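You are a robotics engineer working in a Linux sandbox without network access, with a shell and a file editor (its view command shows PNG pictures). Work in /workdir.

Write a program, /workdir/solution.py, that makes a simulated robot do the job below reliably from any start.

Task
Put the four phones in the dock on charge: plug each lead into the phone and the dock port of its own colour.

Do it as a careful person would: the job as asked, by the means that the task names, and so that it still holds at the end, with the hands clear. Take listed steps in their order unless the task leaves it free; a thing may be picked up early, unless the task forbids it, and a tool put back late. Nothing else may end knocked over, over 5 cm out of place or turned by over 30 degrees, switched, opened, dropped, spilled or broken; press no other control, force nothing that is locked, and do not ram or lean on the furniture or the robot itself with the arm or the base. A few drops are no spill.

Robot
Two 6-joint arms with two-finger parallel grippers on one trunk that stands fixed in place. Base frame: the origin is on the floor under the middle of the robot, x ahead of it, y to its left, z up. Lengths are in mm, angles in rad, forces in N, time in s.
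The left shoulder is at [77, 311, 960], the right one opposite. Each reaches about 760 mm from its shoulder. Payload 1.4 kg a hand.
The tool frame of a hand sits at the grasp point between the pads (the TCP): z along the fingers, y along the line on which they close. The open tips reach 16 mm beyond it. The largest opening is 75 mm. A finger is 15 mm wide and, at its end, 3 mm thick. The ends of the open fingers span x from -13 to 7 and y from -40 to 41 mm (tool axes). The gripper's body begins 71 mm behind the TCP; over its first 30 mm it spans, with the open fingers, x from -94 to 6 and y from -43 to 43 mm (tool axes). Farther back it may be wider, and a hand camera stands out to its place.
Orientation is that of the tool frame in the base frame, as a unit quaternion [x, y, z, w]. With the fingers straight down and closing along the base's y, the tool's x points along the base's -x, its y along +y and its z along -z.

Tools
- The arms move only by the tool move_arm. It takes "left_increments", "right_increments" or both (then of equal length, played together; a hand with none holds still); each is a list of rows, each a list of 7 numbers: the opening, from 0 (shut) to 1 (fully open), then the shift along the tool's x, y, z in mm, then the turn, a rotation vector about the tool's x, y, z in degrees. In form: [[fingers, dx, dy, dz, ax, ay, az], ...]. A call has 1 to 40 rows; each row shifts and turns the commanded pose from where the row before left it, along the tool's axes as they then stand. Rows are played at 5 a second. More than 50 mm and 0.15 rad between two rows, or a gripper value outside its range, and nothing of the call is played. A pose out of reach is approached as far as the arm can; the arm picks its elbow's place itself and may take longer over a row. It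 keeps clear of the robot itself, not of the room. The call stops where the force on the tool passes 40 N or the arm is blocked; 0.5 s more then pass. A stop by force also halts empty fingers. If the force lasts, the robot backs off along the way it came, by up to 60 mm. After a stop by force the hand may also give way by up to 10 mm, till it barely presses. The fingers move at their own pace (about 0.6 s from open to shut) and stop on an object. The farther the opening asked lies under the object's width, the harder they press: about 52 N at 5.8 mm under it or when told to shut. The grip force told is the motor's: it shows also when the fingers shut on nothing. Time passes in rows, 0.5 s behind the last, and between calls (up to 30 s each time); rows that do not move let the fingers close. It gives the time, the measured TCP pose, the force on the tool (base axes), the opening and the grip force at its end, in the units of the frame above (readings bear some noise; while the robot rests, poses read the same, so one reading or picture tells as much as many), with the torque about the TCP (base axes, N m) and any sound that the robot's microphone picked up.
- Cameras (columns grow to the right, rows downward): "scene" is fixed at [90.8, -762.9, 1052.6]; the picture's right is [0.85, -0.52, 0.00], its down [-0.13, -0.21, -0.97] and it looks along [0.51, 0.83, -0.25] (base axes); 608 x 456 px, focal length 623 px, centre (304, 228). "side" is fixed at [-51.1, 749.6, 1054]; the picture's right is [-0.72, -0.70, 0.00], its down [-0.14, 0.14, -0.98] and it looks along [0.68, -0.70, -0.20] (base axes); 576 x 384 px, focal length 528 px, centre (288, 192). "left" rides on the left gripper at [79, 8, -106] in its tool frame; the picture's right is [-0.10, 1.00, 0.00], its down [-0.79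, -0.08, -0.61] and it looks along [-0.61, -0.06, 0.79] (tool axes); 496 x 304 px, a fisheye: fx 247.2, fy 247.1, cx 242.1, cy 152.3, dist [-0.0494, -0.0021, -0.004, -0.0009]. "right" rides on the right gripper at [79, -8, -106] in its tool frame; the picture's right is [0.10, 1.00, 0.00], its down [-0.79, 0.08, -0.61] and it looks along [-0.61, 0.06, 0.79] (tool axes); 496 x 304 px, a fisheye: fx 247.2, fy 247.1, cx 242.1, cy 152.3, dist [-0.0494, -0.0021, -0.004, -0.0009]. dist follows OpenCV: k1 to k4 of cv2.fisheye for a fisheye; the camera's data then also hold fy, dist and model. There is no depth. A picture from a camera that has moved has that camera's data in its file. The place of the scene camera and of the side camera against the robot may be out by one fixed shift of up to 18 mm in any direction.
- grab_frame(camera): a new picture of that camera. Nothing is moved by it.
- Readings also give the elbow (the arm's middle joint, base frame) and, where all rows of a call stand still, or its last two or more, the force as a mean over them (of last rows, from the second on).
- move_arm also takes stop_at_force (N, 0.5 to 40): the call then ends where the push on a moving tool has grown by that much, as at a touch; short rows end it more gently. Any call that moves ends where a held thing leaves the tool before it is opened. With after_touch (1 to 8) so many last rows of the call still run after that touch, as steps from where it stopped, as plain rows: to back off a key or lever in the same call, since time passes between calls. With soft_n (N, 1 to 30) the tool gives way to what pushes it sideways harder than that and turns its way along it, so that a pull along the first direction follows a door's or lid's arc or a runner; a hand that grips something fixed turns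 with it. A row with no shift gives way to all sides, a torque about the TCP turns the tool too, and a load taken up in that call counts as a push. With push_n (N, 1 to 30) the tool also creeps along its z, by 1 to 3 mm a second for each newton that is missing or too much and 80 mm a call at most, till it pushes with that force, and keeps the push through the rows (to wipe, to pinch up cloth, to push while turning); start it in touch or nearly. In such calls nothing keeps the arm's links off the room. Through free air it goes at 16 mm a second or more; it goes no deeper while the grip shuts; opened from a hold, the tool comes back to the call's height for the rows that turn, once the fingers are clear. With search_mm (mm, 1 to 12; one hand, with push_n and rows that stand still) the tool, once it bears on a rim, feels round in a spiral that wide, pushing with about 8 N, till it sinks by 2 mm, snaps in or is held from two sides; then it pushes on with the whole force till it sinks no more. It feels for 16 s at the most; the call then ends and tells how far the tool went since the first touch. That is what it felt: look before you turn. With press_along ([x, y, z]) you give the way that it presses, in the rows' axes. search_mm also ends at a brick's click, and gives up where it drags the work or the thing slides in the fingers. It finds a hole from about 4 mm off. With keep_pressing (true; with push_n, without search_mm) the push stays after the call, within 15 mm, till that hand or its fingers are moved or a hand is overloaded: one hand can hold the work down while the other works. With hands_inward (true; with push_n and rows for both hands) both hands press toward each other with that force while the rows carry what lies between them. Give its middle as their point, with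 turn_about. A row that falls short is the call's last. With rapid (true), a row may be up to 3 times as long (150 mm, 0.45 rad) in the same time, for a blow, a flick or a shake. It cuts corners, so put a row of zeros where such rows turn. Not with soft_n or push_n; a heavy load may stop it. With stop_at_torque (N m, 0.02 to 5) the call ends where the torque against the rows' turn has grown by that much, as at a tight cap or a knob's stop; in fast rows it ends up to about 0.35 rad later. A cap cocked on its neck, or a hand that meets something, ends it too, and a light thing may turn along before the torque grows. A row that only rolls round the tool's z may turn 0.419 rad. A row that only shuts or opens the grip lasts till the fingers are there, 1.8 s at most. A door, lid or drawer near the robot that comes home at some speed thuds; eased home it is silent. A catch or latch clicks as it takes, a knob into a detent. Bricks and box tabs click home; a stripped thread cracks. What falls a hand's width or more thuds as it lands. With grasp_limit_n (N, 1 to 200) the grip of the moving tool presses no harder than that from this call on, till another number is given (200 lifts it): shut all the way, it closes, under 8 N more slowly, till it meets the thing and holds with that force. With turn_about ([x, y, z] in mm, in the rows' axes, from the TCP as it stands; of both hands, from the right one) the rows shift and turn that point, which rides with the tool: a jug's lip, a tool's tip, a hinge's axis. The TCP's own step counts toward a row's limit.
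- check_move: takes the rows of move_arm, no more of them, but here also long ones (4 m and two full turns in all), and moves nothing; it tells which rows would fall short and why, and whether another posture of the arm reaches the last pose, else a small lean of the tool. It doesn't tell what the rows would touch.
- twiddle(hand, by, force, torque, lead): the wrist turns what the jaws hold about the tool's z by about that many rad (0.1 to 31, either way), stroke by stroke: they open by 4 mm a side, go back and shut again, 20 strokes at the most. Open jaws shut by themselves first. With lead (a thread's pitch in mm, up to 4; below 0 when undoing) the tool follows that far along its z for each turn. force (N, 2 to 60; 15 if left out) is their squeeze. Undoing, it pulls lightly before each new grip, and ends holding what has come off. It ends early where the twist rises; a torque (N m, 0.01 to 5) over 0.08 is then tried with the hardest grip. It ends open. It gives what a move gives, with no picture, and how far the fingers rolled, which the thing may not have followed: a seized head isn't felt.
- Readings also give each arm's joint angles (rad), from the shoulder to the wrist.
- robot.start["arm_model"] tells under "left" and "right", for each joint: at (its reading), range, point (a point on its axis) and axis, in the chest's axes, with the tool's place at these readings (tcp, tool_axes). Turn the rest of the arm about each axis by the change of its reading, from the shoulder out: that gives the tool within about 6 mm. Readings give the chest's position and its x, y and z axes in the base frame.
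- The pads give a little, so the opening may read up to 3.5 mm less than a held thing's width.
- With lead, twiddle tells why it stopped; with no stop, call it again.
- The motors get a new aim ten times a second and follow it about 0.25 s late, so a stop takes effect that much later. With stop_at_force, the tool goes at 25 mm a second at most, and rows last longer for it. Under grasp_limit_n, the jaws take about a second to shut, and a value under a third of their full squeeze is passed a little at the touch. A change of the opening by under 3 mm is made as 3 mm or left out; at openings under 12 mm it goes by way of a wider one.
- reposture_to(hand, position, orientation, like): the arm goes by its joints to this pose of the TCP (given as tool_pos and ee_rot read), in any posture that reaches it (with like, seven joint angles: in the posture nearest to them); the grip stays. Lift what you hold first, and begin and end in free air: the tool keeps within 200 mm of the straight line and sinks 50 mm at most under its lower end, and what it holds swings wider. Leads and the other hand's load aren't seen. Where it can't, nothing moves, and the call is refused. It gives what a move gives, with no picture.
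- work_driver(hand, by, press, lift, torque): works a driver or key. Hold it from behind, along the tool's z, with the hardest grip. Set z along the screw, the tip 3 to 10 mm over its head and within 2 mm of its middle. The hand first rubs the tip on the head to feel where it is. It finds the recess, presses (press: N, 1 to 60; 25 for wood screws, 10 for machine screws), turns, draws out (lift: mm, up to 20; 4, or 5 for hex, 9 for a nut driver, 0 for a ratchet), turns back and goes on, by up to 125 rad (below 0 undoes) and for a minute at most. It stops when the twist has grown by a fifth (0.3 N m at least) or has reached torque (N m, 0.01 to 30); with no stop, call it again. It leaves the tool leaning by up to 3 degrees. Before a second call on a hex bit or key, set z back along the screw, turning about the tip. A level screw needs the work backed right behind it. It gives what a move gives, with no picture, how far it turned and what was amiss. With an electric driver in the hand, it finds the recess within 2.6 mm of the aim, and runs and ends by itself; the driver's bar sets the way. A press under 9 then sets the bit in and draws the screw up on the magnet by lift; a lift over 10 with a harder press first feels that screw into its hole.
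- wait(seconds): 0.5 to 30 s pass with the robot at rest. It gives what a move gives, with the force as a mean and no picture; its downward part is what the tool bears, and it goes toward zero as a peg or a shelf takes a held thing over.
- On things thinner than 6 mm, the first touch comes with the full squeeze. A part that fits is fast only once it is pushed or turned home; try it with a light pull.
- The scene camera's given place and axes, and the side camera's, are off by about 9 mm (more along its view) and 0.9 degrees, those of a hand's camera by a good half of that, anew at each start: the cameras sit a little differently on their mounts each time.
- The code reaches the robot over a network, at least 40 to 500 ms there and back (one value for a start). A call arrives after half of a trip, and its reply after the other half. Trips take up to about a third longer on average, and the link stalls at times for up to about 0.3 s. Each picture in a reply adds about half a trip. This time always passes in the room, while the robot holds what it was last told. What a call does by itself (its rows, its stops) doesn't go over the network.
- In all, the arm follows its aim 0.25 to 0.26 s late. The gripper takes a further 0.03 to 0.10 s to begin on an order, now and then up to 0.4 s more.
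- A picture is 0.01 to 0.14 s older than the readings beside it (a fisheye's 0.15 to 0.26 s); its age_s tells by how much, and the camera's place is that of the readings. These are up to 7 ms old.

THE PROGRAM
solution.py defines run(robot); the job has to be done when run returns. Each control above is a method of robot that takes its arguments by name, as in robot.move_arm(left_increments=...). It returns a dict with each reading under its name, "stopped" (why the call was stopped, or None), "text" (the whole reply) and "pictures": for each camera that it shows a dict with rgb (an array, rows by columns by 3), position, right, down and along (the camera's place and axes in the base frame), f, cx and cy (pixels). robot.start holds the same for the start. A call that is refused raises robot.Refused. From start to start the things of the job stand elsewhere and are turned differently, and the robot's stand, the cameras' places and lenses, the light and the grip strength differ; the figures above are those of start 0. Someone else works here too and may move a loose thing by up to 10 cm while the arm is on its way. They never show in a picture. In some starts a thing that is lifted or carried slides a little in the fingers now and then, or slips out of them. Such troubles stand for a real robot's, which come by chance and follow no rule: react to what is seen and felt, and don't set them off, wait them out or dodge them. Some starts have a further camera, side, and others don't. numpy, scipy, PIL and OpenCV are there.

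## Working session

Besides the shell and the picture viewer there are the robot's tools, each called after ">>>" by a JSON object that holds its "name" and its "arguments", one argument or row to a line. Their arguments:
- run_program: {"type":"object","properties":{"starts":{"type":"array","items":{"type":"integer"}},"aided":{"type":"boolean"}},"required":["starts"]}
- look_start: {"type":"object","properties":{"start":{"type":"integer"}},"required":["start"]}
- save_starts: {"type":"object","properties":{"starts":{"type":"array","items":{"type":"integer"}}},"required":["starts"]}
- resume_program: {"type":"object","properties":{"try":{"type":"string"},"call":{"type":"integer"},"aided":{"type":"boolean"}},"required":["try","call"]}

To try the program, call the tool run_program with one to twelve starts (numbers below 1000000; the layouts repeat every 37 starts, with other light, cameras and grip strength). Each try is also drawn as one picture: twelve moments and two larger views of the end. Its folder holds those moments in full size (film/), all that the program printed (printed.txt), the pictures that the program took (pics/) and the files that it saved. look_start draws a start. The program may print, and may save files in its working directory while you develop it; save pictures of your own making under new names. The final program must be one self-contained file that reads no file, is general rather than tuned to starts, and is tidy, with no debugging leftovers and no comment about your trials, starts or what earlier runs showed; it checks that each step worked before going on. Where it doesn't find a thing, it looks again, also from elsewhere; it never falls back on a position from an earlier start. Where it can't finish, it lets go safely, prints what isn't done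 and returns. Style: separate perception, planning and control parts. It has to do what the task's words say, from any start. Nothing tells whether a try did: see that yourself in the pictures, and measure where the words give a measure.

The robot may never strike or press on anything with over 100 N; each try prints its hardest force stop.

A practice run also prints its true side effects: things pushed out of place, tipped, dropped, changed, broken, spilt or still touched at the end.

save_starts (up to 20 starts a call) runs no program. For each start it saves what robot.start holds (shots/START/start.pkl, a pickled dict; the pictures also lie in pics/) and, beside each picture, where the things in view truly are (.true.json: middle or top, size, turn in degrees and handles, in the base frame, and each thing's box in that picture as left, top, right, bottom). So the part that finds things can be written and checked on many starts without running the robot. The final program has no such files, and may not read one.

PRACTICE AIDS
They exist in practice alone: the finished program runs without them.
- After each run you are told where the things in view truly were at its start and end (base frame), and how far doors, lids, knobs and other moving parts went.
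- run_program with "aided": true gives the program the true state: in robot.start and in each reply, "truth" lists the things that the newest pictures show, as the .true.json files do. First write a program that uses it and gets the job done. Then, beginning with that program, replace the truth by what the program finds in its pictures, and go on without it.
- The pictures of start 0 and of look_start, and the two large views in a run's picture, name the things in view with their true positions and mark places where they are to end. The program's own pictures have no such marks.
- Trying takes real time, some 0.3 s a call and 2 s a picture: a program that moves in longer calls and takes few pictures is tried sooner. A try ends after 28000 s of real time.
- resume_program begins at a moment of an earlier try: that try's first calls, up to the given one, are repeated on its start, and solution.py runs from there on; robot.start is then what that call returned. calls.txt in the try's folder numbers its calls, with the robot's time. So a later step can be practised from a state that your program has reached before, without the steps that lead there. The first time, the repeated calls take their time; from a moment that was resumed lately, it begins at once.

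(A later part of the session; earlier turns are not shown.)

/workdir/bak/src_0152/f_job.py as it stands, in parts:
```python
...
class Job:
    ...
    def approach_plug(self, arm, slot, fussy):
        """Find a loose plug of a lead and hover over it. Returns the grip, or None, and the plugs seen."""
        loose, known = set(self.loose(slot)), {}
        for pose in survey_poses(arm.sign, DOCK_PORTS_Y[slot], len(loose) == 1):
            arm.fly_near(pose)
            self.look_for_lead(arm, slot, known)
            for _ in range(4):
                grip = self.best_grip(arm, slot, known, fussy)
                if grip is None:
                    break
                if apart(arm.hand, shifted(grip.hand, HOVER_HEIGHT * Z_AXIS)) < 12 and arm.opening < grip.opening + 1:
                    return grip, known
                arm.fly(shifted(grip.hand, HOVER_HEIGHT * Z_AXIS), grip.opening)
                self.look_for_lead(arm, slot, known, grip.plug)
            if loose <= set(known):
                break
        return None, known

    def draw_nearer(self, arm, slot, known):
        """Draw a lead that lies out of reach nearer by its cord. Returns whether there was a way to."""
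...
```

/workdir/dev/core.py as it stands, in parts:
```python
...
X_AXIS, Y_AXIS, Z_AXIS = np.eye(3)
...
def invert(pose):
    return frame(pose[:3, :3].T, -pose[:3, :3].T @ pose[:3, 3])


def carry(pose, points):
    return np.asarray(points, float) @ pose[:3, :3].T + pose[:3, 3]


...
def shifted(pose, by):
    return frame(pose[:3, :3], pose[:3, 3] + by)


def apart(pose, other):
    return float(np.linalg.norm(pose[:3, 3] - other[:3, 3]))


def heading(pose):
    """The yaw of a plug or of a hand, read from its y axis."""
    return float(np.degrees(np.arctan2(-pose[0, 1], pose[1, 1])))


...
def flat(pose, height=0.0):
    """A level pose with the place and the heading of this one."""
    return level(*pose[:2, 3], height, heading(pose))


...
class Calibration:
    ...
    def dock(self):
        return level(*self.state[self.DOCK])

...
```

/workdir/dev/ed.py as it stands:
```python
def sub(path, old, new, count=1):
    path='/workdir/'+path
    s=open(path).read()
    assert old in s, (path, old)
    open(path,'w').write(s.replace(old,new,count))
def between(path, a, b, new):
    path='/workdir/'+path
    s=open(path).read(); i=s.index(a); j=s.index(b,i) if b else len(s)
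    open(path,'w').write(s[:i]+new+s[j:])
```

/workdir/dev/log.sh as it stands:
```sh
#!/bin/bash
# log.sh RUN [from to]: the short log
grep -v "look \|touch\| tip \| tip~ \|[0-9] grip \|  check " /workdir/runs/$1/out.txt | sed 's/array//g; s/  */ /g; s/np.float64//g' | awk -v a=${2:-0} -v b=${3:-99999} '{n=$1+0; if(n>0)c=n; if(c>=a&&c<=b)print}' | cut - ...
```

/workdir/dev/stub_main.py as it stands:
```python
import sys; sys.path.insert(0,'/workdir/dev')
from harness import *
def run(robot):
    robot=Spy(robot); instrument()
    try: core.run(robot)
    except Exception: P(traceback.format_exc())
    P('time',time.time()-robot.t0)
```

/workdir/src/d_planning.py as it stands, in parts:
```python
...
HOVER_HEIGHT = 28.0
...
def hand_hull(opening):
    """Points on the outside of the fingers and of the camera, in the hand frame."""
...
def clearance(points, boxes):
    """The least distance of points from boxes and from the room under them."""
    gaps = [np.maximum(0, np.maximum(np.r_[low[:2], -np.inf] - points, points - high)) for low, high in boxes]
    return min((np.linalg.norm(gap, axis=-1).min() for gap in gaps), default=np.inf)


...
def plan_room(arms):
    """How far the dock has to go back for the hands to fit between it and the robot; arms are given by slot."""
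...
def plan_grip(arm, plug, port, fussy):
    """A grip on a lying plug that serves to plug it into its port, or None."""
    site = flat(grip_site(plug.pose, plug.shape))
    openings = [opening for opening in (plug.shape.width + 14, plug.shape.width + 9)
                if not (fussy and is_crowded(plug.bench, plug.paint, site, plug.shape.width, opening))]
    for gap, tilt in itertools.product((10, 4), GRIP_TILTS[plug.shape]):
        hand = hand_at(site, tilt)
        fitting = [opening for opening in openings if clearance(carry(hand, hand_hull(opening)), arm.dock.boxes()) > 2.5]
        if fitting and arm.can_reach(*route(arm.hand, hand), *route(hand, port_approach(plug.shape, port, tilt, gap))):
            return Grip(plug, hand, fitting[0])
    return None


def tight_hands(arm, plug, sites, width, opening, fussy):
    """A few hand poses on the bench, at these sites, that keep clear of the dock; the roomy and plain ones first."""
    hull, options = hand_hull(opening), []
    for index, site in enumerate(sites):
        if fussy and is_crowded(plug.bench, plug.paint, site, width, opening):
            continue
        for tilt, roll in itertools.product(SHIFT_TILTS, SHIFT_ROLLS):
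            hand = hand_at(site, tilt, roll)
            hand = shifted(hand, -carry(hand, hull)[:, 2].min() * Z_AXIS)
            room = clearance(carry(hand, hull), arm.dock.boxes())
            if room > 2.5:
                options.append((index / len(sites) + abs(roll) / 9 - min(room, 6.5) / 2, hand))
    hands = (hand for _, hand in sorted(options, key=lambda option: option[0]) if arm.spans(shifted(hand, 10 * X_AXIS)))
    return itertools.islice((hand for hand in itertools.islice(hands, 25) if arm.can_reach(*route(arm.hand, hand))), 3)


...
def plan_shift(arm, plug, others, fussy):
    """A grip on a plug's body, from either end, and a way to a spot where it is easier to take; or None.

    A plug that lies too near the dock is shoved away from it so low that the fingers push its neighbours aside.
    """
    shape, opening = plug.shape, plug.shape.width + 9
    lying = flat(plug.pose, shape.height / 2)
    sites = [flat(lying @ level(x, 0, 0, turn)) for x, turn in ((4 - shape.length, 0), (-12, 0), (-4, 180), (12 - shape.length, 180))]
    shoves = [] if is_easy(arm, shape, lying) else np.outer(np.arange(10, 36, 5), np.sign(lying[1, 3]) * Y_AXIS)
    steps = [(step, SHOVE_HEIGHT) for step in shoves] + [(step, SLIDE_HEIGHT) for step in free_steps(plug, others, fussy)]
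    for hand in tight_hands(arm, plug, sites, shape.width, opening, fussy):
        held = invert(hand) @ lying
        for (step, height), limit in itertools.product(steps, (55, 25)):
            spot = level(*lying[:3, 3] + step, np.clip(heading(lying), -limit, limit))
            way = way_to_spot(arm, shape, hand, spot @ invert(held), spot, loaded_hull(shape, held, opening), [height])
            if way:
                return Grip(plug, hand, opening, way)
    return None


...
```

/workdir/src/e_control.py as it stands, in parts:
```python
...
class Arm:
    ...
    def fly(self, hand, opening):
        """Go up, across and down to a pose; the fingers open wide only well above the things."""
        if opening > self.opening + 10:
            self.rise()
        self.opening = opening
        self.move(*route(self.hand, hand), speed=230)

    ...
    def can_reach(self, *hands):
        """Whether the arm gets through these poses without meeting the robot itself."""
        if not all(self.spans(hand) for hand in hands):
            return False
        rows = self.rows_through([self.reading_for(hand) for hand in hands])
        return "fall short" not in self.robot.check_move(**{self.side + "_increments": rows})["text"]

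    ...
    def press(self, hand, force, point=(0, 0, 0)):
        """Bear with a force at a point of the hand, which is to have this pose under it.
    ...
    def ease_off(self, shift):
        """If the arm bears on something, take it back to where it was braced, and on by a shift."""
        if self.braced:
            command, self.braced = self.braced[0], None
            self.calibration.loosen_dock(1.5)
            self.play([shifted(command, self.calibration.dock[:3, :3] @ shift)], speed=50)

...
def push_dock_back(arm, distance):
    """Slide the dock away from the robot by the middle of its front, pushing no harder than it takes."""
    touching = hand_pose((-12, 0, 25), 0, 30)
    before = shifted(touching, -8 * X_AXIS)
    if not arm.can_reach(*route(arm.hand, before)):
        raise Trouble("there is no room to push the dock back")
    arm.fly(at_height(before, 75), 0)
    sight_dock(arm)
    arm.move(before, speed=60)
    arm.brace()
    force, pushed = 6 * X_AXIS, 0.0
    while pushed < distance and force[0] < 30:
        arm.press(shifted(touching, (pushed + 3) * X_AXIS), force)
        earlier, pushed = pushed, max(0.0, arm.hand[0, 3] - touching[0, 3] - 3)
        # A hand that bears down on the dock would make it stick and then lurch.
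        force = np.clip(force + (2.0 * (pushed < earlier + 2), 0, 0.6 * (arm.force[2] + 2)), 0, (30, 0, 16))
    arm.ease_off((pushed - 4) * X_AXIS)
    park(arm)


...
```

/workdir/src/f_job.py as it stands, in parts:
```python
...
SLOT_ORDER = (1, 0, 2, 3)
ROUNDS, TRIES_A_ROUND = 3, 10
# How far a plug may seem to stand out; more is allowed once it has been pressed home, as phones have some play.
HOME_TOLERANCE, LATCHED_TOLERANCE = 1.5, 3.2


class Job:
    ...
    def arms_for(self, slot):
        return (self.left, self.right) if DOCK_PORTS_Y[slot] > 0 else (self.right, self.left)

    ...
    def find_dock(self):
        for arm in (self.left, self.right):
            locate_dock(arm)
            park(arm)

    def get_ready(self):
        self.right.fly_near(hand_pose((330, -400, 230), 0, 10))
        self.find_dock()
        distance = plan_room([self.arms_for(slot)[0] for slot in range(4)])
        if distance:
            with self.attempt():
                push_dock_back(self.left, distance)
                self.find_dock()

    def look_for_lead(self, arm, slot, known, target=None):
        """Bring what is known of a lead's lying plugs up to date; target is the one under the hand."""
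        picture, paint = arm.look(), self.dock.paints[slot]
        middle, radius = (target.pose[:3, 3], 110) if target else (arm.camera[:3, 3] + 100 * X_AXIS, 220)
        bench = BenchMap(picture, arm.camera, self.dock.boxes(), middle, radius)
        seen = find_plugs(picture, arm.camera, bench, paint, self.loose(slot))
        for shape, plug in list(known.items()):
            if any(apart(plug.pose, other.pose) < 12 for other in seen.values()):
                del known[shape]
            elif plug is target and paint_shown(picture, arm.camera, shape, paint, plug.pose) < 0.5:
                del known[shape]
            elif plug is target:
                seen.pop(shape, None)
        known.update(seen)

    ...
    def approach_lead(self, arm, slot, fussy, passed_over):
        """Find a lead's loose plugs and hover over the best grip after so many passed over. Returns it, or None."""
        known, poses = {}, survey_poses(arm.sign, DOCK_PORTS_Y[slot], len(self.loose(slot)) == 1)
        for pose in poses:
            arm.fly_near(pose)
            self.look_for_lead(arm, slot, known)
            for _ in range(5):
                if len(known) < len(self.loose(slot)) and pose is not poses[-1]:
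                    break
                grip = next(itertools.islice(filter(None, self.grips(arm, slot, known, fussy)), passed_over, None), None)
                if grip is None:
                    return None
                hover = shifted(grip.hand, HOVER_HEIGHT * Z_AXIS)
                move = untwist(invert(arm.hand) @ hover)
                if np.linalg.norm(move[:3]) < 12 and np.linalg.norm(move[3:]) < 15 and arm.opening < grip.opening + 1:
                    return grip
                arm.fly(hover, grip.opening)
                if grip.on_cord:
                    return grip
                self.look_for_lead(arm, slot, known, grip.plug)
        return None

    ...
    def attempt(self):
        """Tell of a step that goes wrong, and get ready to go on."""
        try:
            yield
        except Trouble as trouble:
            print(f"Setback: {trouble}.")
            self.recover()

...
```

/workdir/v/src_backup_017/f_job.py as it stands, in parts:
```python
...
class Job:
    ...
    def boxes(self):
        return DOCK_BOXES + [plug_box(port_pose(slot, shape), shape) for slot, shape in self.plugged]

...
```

>>> {"name": "run_program", "arguments": {
  "starts": [29,14,6],
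  "aided": true
}}

```text
start 29: the program ran to its end; ended at 94 s after 94 calls; force stops 0; side effects: none; picture: runs/030_start29/film.png
truly, at the start (base frame, mm): yellow lead middle [379.0, 390.0, 722.0]; wide yellow plug middle [466.0, 406.0, 724.0], turned -94.0 degrees; slim yellow plug middle [463.0, 364.0, 724.0], turned -94.0 degrees; purple lead middle [432.0, 286.0, 722.0]; wide purple plug middle [516.0, 313.0, 724.0], turned -86.0 degrees; slim purple plug middle [519.0, 271.0, 724.0], turned -86.0 degrees; green lead middle [351.0, -195.0, 722.0]; wide green plug middle [436.0, -171.0, 724.0], turned -88.0 degrees; slim green plug middle [438.0, -213.0, 724.0], turned -88.0 degrees; orange lead middle [309.0, -321.0, 722.0]; wide orange plug middle [389.0, -286.0, 724.0], turned -80.0 degrees; slim orange plug middle [397.0, -327.0, 724.0], turned -80.0 degrees; orange phone middle [410.0, -70.0, 771.0], turned -93.0 degrees; green phone middle [414.0, 11.0, 771.0], turned -93.0 degrees; purple phone middle [418.0, 93.0, 771.0], turned -93.0 degrees; charging dock middle [419.0, 52.0, 748.0], turned -93.0 degrees
truly, at the end (base frame, mm): yellow lead middle [379.0, 390.0, 722.0]; wide yellow plug middle [466.0, 406.0, 724.0], turned -94.0 degrees; slim yellow plug middle [463.0, 364.0, 724.0], turned -94.0 degrees; purple lead middle [432.0, 286.0, 722.0]; wide purple plug middle [516.0, 313.0, 724.0], turned -86.0 degrees; slim purple plug middle [519.0, 271.0, 724.0], turned -86.0 degrees; green lead middle [351.0, -195.0, 722.0]; wide green plug middle [436.0, -171.0, 724.0], turned -88.0 degrees; slim green plug middle [438.0, -213.0, 724.0], turned -88.0 degrees; orange lead middle [309.0, -321.0, 722.0];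 wide orange plug middle [389.0, -286.0, 724.0], turned -80.0 degrees; slim orange plug middle [397.0, -327.0, 724.0], turned -80.0 degrees; yellow phone middle [443.0, 173.0, 771.0], turned -93.0 degrees; orange phone middle [431.0, -70.0, 771.0], turned -93.0 degrees; curing lamp key middle [595.0, 340.0, 784.0], slid to -0.0 (shut 0.0, open 2.0); ultraviolet curing lamp middle [595.0, 380.0, 752.0], turned -90.0 degrees
truly, parts that move: curing lamp key slides from 0 (shut) to 2 (open) mm: -0 at the start, -0 to -0 on the way, -0 at the end

start 14: the program ran to its end; ended at 97 s after 86 calls; force stops 1, the hardest at 40 N; side effects: none; picture: runs/030_start14/film.png
truly, at the start (base frame, mm): yellow lead middle [356.0, 498.0, 722.0]; wide yellow plug middle [418.0, 560.0, 724.0], turned -59.0 degrees; slim yellow plug middle [440.0, 524.0, 724.0], turned -59.0 degrees; purple lead middle [415.0, 446.0, 722.0]; wide purple plug middle [499.0, 473.0, 724.0], turned -86.0 degrees; slim purple plug middle [502.0, 431.0, 724.0], turned -86.0 degrees; green lead middle [463.0, -69.0, 722.0]; wide green plug middle [545.0, -31.0, 724.0], turned -86.0 degrees; slim green plug middle [548.0, -73.0, 724.0], turned -86.0 degrees; orange lead middle [350.0, -202.0, 722.0]; wide orange plug middle [418.0, -146.0, 724.0], turned -64.0 degrees; slim orange plug middle [437.0, -183.0, 724.0], turned -64.0 degrees; yellow phone middle [427.0, 268.0, 771.0], turned -91.0 degrees; purple phone middle [425.0, 186.0, 771.0], turned -91.0 degrees; orange phone middle [420.0, 22.0, 771.0], turned -91.0 degrees; green phone middle [422.0, 104.0, 771.0], turned -91.0 degrees
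truly, at the end (base frame, mm): yellow lead middle [356.0, 498.0, 722.0]; wide yellow plug middle [418.0, 560.0, 724.0], turned -59.0 degrees; slim yellow plug middle [440.0, 524.0, 724.0], turned -59.0 degrees; purple lead middle [415.0, 446.0, 722.0]; wide purple plug middle [499.0, 473.0, 724.0], turned -86.0 degrees; slim purple plug middle [502.0, 431.0, 724.0], turned -86.0 degrees; green lead middle [465.0, -71.0, 722.0]; wide green plug middle [548.0, -31.0, 724.0], turned -80.0 degrees; slim green plug middle [548.0, -73.0, 724.0], turned -86.0 degrees; orange lead middle [350.0, -202.0, 722.0]; wide orange plug middle [418.0, -146.0, 724.0], turned -64.0 degrees; slim orange plug middle [437.0, -183.0, 724.0], turned -64.0 degrees; yellow phone middle [432.0, 266.0, 771.0], turned -89.0 degrees; orange phone middle [435.0, 21.0, 771.0], turned -90.0 degrees; curing lamp key middle [595.0, 440.0, 784.0], slid to -0.0 (shut 0.0, open 2.0); ultraviolet curing lamp middle [595.0, 480.0, 752.0], turned -90.0 degrees
truly, parts that move: curing lamp key slides from 0 (shut) to 2 (open) mm: -0 at the start, -0 to -0 on the way, -0 at the end
Setback: the left arm was held up.

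start 6: the program ran to its end; ended at 75 s after 50 calls; force stops 0; side effects: none; picture: runs/030_start6/film.png
truly, at the start (base frame, mm): yellow lead middle [341.0, 428.0, 722.0]; wide yellow plug middle [429.0, 422.0, 724.0], turned -108.0 degrees; slim yellow plug middle [416.0, 382.0, 724.0], turned -108.0 degrees; purple lead middle [307.0, 339.0, 722.0]; wide purple plug middle [395.0, 330.0, 724.0], turned -110.0 degrees; slim purple plug middle [381.0, 290.0, 724.0], turned -110.0 degrees; green lead middle [326.0, -182.0, 722.0]; wide green plug middle [412.0, -164.0, 724.0], turned -92.0 degrees; slim green plug middle [411.0, -206.0, 724.0], turned -92.0 degrees; orange lead middle [448.0, -219.0, 722.0]; wide orange plug middle [511.0, -152.0, 724.0], turned -74.0 degrees; slim orange plug middle [523.0, -192.0, 724.0], turned -74.0 degrees; yellow phone middle [437.0, 193.0, 771.0], turned -89.0 degrees; purple phone middle [439.0, 111.0, 771.0], turned -89.0 degrees; charging dock middle [443.0, 70.0, 748.0], turned -89.0 degrees; green phone middle [440.0, 29.0, 771.0], turned -89.0 degrees
truly, at the end (base frame, mm): yellow lead middle [341.0, 428.0, 722.0]; wide yellow plug middle [429.0, 422.0, 724.0], turned -108.0 degrees; slim yellow plug middle [416.0, 382.0, 724.0], turned -108.0 degrees; purple lead middle [307.0, 339.0, 722.0]; wide purple plug middle [395.0, 330.0, 724.0], turned -110.0 degrees; slim purple plug middle [381.0, 290.0, 724.0], turned -110.0 degrees; green lead middle [326.0, -182.0, 722.0]; wide green plug middle [412.0, -164.0, 724.0], turned -92.0 degrees; slim green plug middle [411.0, -206.0, 724.0], turned -92.0 degrees; orange lead middle [448.0, -219.0, 722.0]; wide orange plug middle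 [511.0, -152.0, 724.0], turned -74.0 degrees; slim orange plug middle [523.0, -192.0, 724.0], turned -74.0 degrees; yellow phone middle [437.0, 193.0, 771.0], turned -89.0 degrees; orange phone middle [442.0, -53.0, 771.0], turned -89.0 degrees; curing lamp key middle [595.0, 340.0, 784.0], slid to -0.0 (shut 0.0, open 2.0); ultraviolet curing lamp middle [595.0, 380.0, 752.0], turned -90.0 degrees
truly, parts that move: curing lamp key slides from 0 (shut) to 2 (open) mm: -0 at the start, -0 to -0 on the way, -0 at the end
```

```bash
cd /workdir; grep -h "press\|room\|TROUB\|charging" runs/030_start*/out.txt | cut -c1-160
```

```text
66 room 20
   press 71 [6. 0. 0.] -> [-10.5   0.1  27.1  -0.  -29.6   0.3] [-14.5   0.3  11.2]
   press 72 [8.  0.  7.9] -> [ -9.2  -0.1  27.9  -0.1 -29.7  -0.1] [-15.2  -0.7  11.1]
   press 73 [10.   0.  15.8] -> [ -7.4  -0.6  29.1  -0.1 -30.3   0. ] [-16.5  -0.7   2.8]
   press 74 [12.  0. 16.] -> [ -6.9  -0.3  29.3   0.2 -30.   -0.2] [-23.4   1.7   0.8]
   press 75 [14.  0. 16.] -> [  4.8  -4.   33.1   1.3 -32.3  -1.2] [-18.9   1.7  -0.3]
76 TROUBLE in press the left arm was held up
74 room 30
   press 79 [6. 0. 0.] -> [-10.1   0.6  27.3   0.1 -30.2   0.3] [-11.2  -0.8  12.6]
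   press 80 [8.  0.  8.8] -> [ -8.7   0.2  28.7   0.1 -30.2   0.3] [-12.3   0.3   1.9]
   press 81 [10.   0.  11.1] -> [ -7.9   0.3  29.1   0.1 -30.2   0.7] [-16.   -0.6   2.6]
   press 82 [12.   0.  13.9] -> [ -6.7   0.6  30.1   0.3 -30.5   0.4] [-16.5  -2.5  -4. ]
   press 83 [14.   0.  12.7] -> [ -4.9   0.4  30.4   0.3 -30.8   0.4] [-18.8   1.9  -1.4]
   press 84 [16.  0. 13.] -> [  6.   -0.3  33.8   1.3 -32.6   0. ] [-18.2   1.6  -1.7]
   press 85 [16.   0.  13.2] -> [ 10.4  -1.1  33.5   1.  -31.1   0.2] [-24.4   3.1   3.5]
   press 86 [16.  0. 16.] -> [ 14.7  -0.9  34.    0.7 -31.2   0.4] [-23.4   2.9   2.1]
   press 87 [16.  0. 16.] -> [ 18.6  -0.7  34.    0.9 -31.    0.1] [-24.4   4.2   2.1]
   press 88 [16.  0. 16.] -> [ 21.6  -0.5  34.1   0.9 -30.8   0.2] [-24.7   4.    0.3]
{'name': 'charging dock', 'centre': [445.0, 51.0, 748.0], 'size': [370.0, 144.0, 57.0], 'yaw': -93.0, 'tilt': 0, 'foot_top_z': [720.0, 777.0]}
50 room 0
```

```bash
cd /workdir; tail -22 runs/030_start14/out.txt | cut -c1-250; cd dev;  W=200 bash log.sh 027_start3 | grep -v "in hand\|lined\|carry\|hold\|heard" | head -120
```

```text
     look 11 left [-36.  95. 153.  -0.  -4.   0.] [ 5.9 -4.7 -3.3 -0.6  0.8  0.1] (297, 0.89)
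20 located left [350.  150.5 716.1  -1.2   0.    0.3   0.5   0.    0.3  -1.5] [1.1 1.3 5.8]
     look 31 right [-13. -97. 162.  -1.  -3.  -1.] [-18.2   2.1 -10.    1.3   1.6   0.9] (272, 0.86)
40 located right [350.8 146.2 718.2  -2.3  -0.5   0.5   0.3   0.9  -0.7  -2.7] [ 2.5 -5.   0.6]
      check 44 left hand would fall short: row 2 (row 2: the arm would meet the robot's body; short by 57.0 mm and 0.0 rad; no clear posture reaches the last pose from here; i
      check 46 left hand would fall short: row 2 (row 2: the arm would meet the robot's body; short by 58.0 mm and 0.0 rad; no clear posture reaches the last pose from here; i
      check 47 right hand would fall short: row 2 (row 2: the arm would meet the robot's body; short by 52.0 mm and 0.0 rad; no clear posture reaches the last pose from here; 
      check 48 right hand would fall short: row 2 (row 2: the arm would meet the robot's body; short by 56.0 mm and 0.0 rad; no clear posture reaches the last pose from here; 
      check 49 right hand would fall short: row 2 (row 2: the arm would meet the robot's body; short by 54.0 mm and 0.0 rad; no clear posture reaches the last pose from here; 
      check 50 right hand would fall short: row 2 (row 2: the arm would meet the robot's body; short by 58.0 mm and 0.0 rad; no clear posture reaches the last pose from here; 
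      check 56 right hand would fall short: row 2 (row 2: the arm would meet the robot's body; short by 52.0 mm and 0.0 rad; no clear posture reaches the last pose from here; 
      check 58 right hand would fall short: row 2 (row 2: the arm would meet the robot's body; short by 54.0 mm and 0.0 rad; no clear posture reaches the last pose from here; 
66 room 20
   press 71 [6. 0. 0.] -> [-10.5   0.1  27.1  -0.  -29.6   0.3] [-14.5   0.3  11.2]
   press 72 [8.  0.  7.9] -> [ -9.2  -0.1  27.9  -0.1 -29.7  -0.1] [-15.2  -0.7  11.1]
   press 73 [10.   0.  15.8] -> [ -7.4  -0.6  29.1  -0.1 -30.3   0. ] [-16.5  -0.7   2.8]
   press 74 [12.  0. 16.] -> [ -6.9  -0.3  29.3   0.2 -30.   -0.2] [-23.4   1.7   0.8]
   press 75 [14.  0. 16.] -> [  4.8  -4.   33.1   1.3 -32.3  -1.2] [-18.9   1.7  -0.3]
   !! 76 stopped in row 4 (left hand): the force on the tool passed its limit at 40 N (the readings are from after the stop); the commanded pose is now the measured one []
76 TROUBLE in press the left arm was held up
-- recover
     look 84 left [-34. 103. 151.  -1.  -8.  -1.] [ 6.1  5.5 -1.4  0.5  0.5  1.7] (283, 0.85)
20 located left [374.9 123.3 714.4 -2.8 -0.1 0.2 0.5 -1.8 -1.4 1.8] [-0.6 -0.2 -9.3]
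40 located right [372.5 130.4 712.9 -3.1 0. 1.1 0.1 -1. -1.5 1.2] [-4. -0.6 7.6]
50 room 0
== connect 1 t 30
frozen job050 at call 50
 53 plugs purple [('wide', ([125., 260., 4., 5.]), 0.97), ('slim', ([130., 218., 4., 6.]), 0.84)]
 53 plan grip slim fussy None
 56 plan shift slim fussy [111. 216. 2. 7. -6. -9.] 22.0 [111. 236. 2. 7. -6. -9.]
 58 plugs purple [('wide', ([125., 260., 6., 6.]), 0.96), ('slim', ([131., 217., 3., 5.]), 0.71)]
 58 plan grip slim fussy None
 61 plan shift slim fussy [112. 216. 2. 6. -6. -9.] 22.0 [112. 236. 2. 6. -6. -9.]
66 picked slim w 11.8 [ 0.3 -0.9 -0.2] (0.64, 0.64)
76 put down [111.6 235.8 2.2 5.6 -5.9 -9. ]
 81 plugs purple [('wide', ([125., 260., 4., 5.]), 0.98), ('slim', ([133., 237., 4., 6.]), 0.72)]
 84 plugs purple [('wide', ([130., 258., 5., 6.]), 0.71), ('slim', ([135., 234., 4., 7.]), 0.86)]
92 picked slim w 11.8 [-1.9 -1.1 0.2] (0.68, 0.7)
 120 pushed True [-5.4 1.9 11.3] (([-13., 41., 50.]), 0, 92)
132 seated slim purple -0.2 [1.0, 0.56, 0.44] {'wide': (([-16., 207., 4.]), 45, 90), 'slim': (([-13., 41., 51.]), 0, 91)}
 135 plugs purple [('wide', ([ -6., 218., 4., 46.]), 0.99)]
 135 plan grip wide fussy None
 138 plan shift wide fussy [-15. 209. 2. 46. 8. -0.] 25.0 [-17. 223. 2. 25. 8. 0.]
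 140 plugs purple [('wide', ([ -6., 217., 5., 45.]), 0.97)]
 140 plan grip wide fussy None
 143 plan shift wide fussy [-22. 202. 2. 50. -30. -10.] 25.0 [-26. 218. 2. 30. -30. -10.]
 145 plugs purple [('wide', ([ -4., 218., 3., 45.]), 0.87)]
 145 plan grip wide fussy None
 148 plan shift wide fussy [-13. 210. 2. 45. 8. 0.] 25.0 [-15. 223. 2. 25. 8. -0.]
 150 plugs purple [('wide', ([ -6., 217., 5., 45.]), 0.97)]
 150 plan grip wide fussy None
 153 plan shift wide fussy [-22. 201. 2. 50. -30. -10.] 25.0 [-26. 218. 2. 30. -30. -10.]
 155 plugs purple [('wide', ([ -4., 218., 3., 45.]), 0.93)]
 155 plan grip wide fussy None
 158 plan shift wide fussy [-13. 210. 2. 45. 8. 0.] 25.0 [-15. 223. 2. 25. 8. 0.]
 160 plugs purple [('wide', ([ -6., 217., 5., 45.]), 0.99)]
 165 plugs purple [('wide', ([ -6., 217., 5., 45.]), 0.95)]
 165 plan grip wide fussy None
 168 plan shift wide fussy [-22. 201. 2. 50. -30. -10.] 25.0 [-26. 217. 2. 30. -30. -10.]
 170 plugs purple [('wide', ([ -4., 218., 3., 45.]), 0.9)]
 170 plan grip wide fussy None
 173 plan shift wide fussy [-13. 210. 2. 44. 8. -0.] 25.0 [-15. 223. 2. 25. 8. -0.]
 175 plugs purple [('wide', ([ -6., 217., 5., 45.]), 0.93)]
 175 plan grip wide fussy None
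 178 plan shift wide fussy [-22. 202. 2. 50. -30. -10.] 25.0 [-26. 218. 2. 30. -30. -10.]
 180 plugs purple [('wide', ([ -4., 218., 3., 45.]), 0.9)]
 180 plan grip wide fussy None
 183 plan shift wide fussy [-13. 210. 2. 45. 8. 0.] 25.0 [-15. 223. 2. 25. 8. 0.]
 185 plugs purple [('wide', ([ -6., 217., 5., 45.]), 0.96)]
 185 plan grip wide fussy None
 188 plan shift wide fussy [-22. 202. 2. 50. -30. -10.] 25.0 [-26. 218. 2. 30. -30. -10.]
 190 plugs purple [('wide', ([ -4., 218., 3., 45.]), 0.9)]
 195 plugs purple [('wide', ([ -7., 218., 4., 47.]), 0.98)]
 195 plan grip wide fussy None
 198 plan shift wide fussy [-15. 209. 2. 47. 8. 0.] 25.0 [-17. 223. 2. 25. 8. 0.]
 200 plugs purple [('wide', ([ -6., 217., 5., 45.]), 0.97)]
 200 plan grip wide fussy None
 203 plan shift wide fussy [-22. 202. 2. 50. -30. -10.] 25.0 [-26. 218. 2. 30. -30. -10.]
 205 plugs purple [('wide', ([ -4., 218., 3., 45.]), 0.83)]
 205 plan grip wide fussy None
 208 plan shift wide fussy [-13. 210. 2. 45. 8. 0.] 25.0 [-15. 223. 2. 25. 8. 0.]
 210 plugs purple [('wide', ([ -6., 217., 5., 45.]), 0.99)]
 210 plan grip wide fussy None
 213 plan shift wide fussy [-22. 202. 2. 50. -30. -10.] 25.0 [-26. 218. 2. 30. -30. -10.]
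 215 plugs purple [('wide', ([ -4., 218., 4., 45.]), 0.88)]
 215 plan grip wide fussy None
 218 plan shift wide fussy [-13. 210. 2. 45. 8. 0.] 25.0 [-15. 223. 2. 25. 8. 0.]
 220 plugs purple [('wide', ([ -6., 217., 4., 45.]), 1.0)]
 225 plugs purple [('wide', ([ -6., 217., 4., 46.]), 0.98)]
 225 plan grip wide fussy None
 228 plan shift wide fussy [-22. 201. 2. 51. -30. -10.] 25.0 [-26. 217. 2. 30. -30. -10.]
 230 plugs purple [('wide', ([ -4., 218., 3., 44.]), 0.91)]
 230 plan grip wide fussy None
 233 plan shift wide fussy [-13. 210. 3. 43. 8. -9.] 25.0 [-15. 223. 3. 24. 8. -9.]
 235 plugs purple [('wide', ([ -6., 217., 4., 45.]), 0.93)]
 235 plan grip wide fussy None
 238 plan shift wide fussy [-21. 202. 2. 50. -30. -10.] 25.0 [-26. 218. 2. 30. -30. -10.]
 240 plugs purple [('wide', ([ -4., 218., 3., 44.]), 0.87)]
 240 plan grip wide fussy None
 243 plan shift wide fussy [-13. 210. 3. 43. 8. -9.] 25.0 [-15. 223. 3. 24. 8. -9.]
 245 plugs purple [('wide', ([ -6., 217., 5., 45.]), 0.97)]
 245 plan grip wide fussy None
 248 plan shift wide fussy [-21. 202. 2. 50. -30. -10.] 25.0 [-26. 218. 2. 30. -30. -10.]
 250 plugs purple [('wide', ([ -4., 218., 4., 44.]), 0.91)]
 255 plugs purple []
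 255 plan grip wide fussy None
 258 plan shift wide fussy [-13. 210. 2. 44. 8. 0.] 25.0 [-15. 223. 2. 25. 8. 0.]
 260 plugs purple [('wide', ([ -6., 217., 5., 45.]), 0.99)]
 260 plan grip wide fussy None
 263 plan shift wide fussy [-22. 202. 2. 50. -30. -10.] 25.0 [-26. 218. 2. 30. -30. -10.]
 265 plugs purple [('wide', ([ -4., 218., 4., 45.]), 0.88)]
 265 plan grip wide fussy None
 268 plan shift wide fussy [-13. 210. 2. 45. 8. 0.] 25.0 [-15. 223. 2. 25. 8. -0.]
 270 plugs purple [('wide', ([ -6., 217., 4., 45.]), 1.0)]
 270 plan grip wide fussy None
 273 plan shift wide fussy [-22. 202. 2. 50. -30. -10.] 25.0 [-26. 218. 2. 30. -30. -10.]
 275 plugs purple [('wide', ([ -4., 218., 3., 45.]), 0.9)]
 275 plan grip wide fussy None
 278 plan shift wide fussy [-13. 210. 2. 45. 8. 0.] 25.0 [-15. 223. 2. 25. 8. 0.]
 280 plugs purple [('wide', ([ -6., 217., 5., 45.]), 0.96)]
 285 plugs purple []
 285 plan grip wide fussy None
 288 plan shift wide fussy [-22. 201. 2. 50. -30. -10.] 25.0 [-26. 218. 2. 30. -30. -10.]
 290 plugs purple [('wide', ([ -5., 218., 4., 45.]), 0.92)]
 290 plan grip wide fussy None
 293 plan shift wide fussy [-13. 210. 2. 45. 8. -0.] 25.0 [-16. 223. 2. 25. 8. -0.]
 295 plugs purple [('wide', ([ -6., 217., 5., 45.]), 0.97)]
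 295 plan grip wide fussy None
 298 plan shift wide fussy [-22. 202. 2. 50. -30. -10.] 25.0 [-26. 218. 2. 30. -30. -10.]
 300 plugs purple [('wide', ([ -4., 218., 3., 44.]), 0.9)]
 300 plan grip wide fussy None
 303 plan shift wide fussy [-13. 210. 2. 44. 8. 0.] 25.0 [-15. 223. 2. 25. 8. 0.]
 305 plugs purple [('wide', ([ -6., 217., 5., 45.]), 0.95)]
 305 plan grip wide fussy None
 308 plan shift wide fussy [-22. 202. 2. 50. -30. -10.] 25.0 [-26. 218. 2. 30. -30. -10.]
 310 plugs purple [('wide', ([ -4., 218., 4., 45.]), 0.91)]
 315 plugs purple [('wide', ([ -5., 216., 4., 44.]), 0.88)]
 315 plan grip wide fussy None
 318 plan shift wide fussy [-14. 208. 3. 43. 8. -9.] 25.0 [-16. 221. 3. 24. 8. -9.]
 320 plugs purple [('wide', ([ -5., 217., 4., 44.]), 0.85)]
 320 plan grip wide fussy None
 323 plan shift wide fussy [-21. 202. 2. 49. -30. -10.] 25.0 [-25. 218. 2. 30. -30. -10.]
```

```bash
cd /workdir/dev; python3 - <<'E'
from ed import *
between('src/e_control.py','    force, pushed = 6 * X_AXIS, 0.0\n','    arm.ease_off((pushed - 4) * X_AXIS)\n','''    force, aim, pushed = 6 * X_AXIS, 3.0, 0.0
    while pushed < distance and force[0] < 30:
        arm.press(shifted(touching, aim * X_AXIS), force)
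        pushed = max(0.0, arm.hand[0, 3] - touching[0, 3] - 3)
        step = np.clip(pushed + 3 - aim, 0, 3)
        aim += step
        # A hand that bears down on the dock would make it stick and then lurch.
        force = np.clip(force + (2.0 * (step < 1.5), 0, 0.6 * (arm.force[2] + 2)), 0, (30, 0, 16))
''')
between('src/f_job.py','        distance = plan_room(','    def look_for_lead','''        home = self.left.calibration.dock
        for _ in range(2):
            distance = min(plan_room([self.arms_for(slot)[0] for slot in range(4)]), DOCK_LEEWAY - apart(home, self.left.calibration.dock))
            if distance < 8:
                return
            with self.attempt():
                push_dock_back(self.left, distance)
                self.find_dock()

''')
sub('src/f_job.py','ROUNDS, TRIES_A_ROUND = 3, 10\n','ROUNDS, TRIES_A_ROUND = 3, 10\n# How far a dock that stands too near the robot may be pushed back.\nDOCK_LEEWAY = 25.0\n')
between('src/f_job.py','                hover = shifted(grip.hand, HOVER','        return None\n\n    def let_go','''                arm.fly(shifted(grip.hand, HOVER_HEIGHT * Z_AXIS), grip.opening)
                if not grip.on_cord:
                    self.look_for_lead(arm, slot, known, grip.plug)
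                    grip = follow_plug(arm, grip, known.get(grip.plug.shape))
                if grip:
                    return grip
''')
sub('src/d_planning.py','def tight_hands(','''def follow_plug(arm, grip, plug):
    """The same grip on its plug as that is seen now; None if the plug is far from where the grip was planned."""
    if plug is None or apart(plug.pose, grip.plug.pose) > 10 or abs(heading(invert(plug.pose) @ grip.plug.pose)) > 15:
        return None
    hand = flat(plug.pose) @ invert(flat(grip.plug.pose)) @ grip.hand
    if clearance(carry(hand, hand_hull(grip.opening)), arm.dock.boxes()) < 1 or not arm.can_reach(hand):
        return None
    return grip._replace(plug=plug, hand=hand)


def tight_hands(''')
sub('src/d_planning.py','for (step, height), limit in itertools.product(steps, (55, 25)):','for limit, (step, height) in itertools.product((55, 25), steps):')
E
grep -n "def approach_lead" -A26 ../src/f_job.py; bash build.sh; cd ..; cp dev/stub_main.py solution.py
cat > dev/sum.sh <<'E'
#!/bin/bash
# sum.sh PREFIX: one line a run
for d in /workdir/runs/$1*; do f=$d/out.txt; [ -f $f ] || continue
echo "$(basename $d) $(grep FINISHED $f | cut -c1-60) picks $(grep -c '^[0-9]* picked' $f) shifts $(grep -c 'put down' $f) pushF $(grep -c 'pushed False' $f) $(grep -c Traceback $f | sed 's/^0$//')"
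grep "TROUBLE" $f | sed 's/TROUBLE in //' | cut -c1-90 | head -${N:-8} | sed 's/^/      /'; done
E
```

```text
75:    def approach_lead(self, arm, slot, fussy, passed_over):
76-        """Find a lead's loose plugs and hover over the best grip after so many passed over. Returns it, or None."""
77-        known, poses = {}, survey_poses(arm.sign, DOCK_PORTS_Y[slot], len(self.loose(slot)) == 1)
78-        for pose in poses:
79-            arm.fly_near(pose)
80-            self.look_for_lead(arm, slot, known)
81-            for _ in range(5):
82-                if len(known) < len(self.loose(slot)) and pose is not poses[-1]:
83-                    break
84-                grip = next(itertools.islice(filter(None, self.grips(arm, slot, known, fussy)), passed_over, None), None)
85-                if grip is None:
86-                    return None
87-                arm.fly(shifted(grip.hand, HOVER_HEIGHT * Z_AXIS), grip.opening)
88-                if not grip.on_cord:
89-                    self.look_for_lead(arm, slot, known, grip.plug)
90-                    grip = follow_plug(arm, grip, known.get(grip.plug.shape))
91-                if grip:
92-                    return grip
93-        return None
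94-
95-    def let_go_in_port(self, slot, shape):
96-        arm, helper = self.arms_for(slot)
97-        self.dock.occupied.add((slot, shape))
98-        arm.set_opening(shape.width + 8)
99-        park(helper)
100-        arm.move(shifted(arm.hand, HOVER_HEIGHT * Z_AXIS), speed=60)
101-
```

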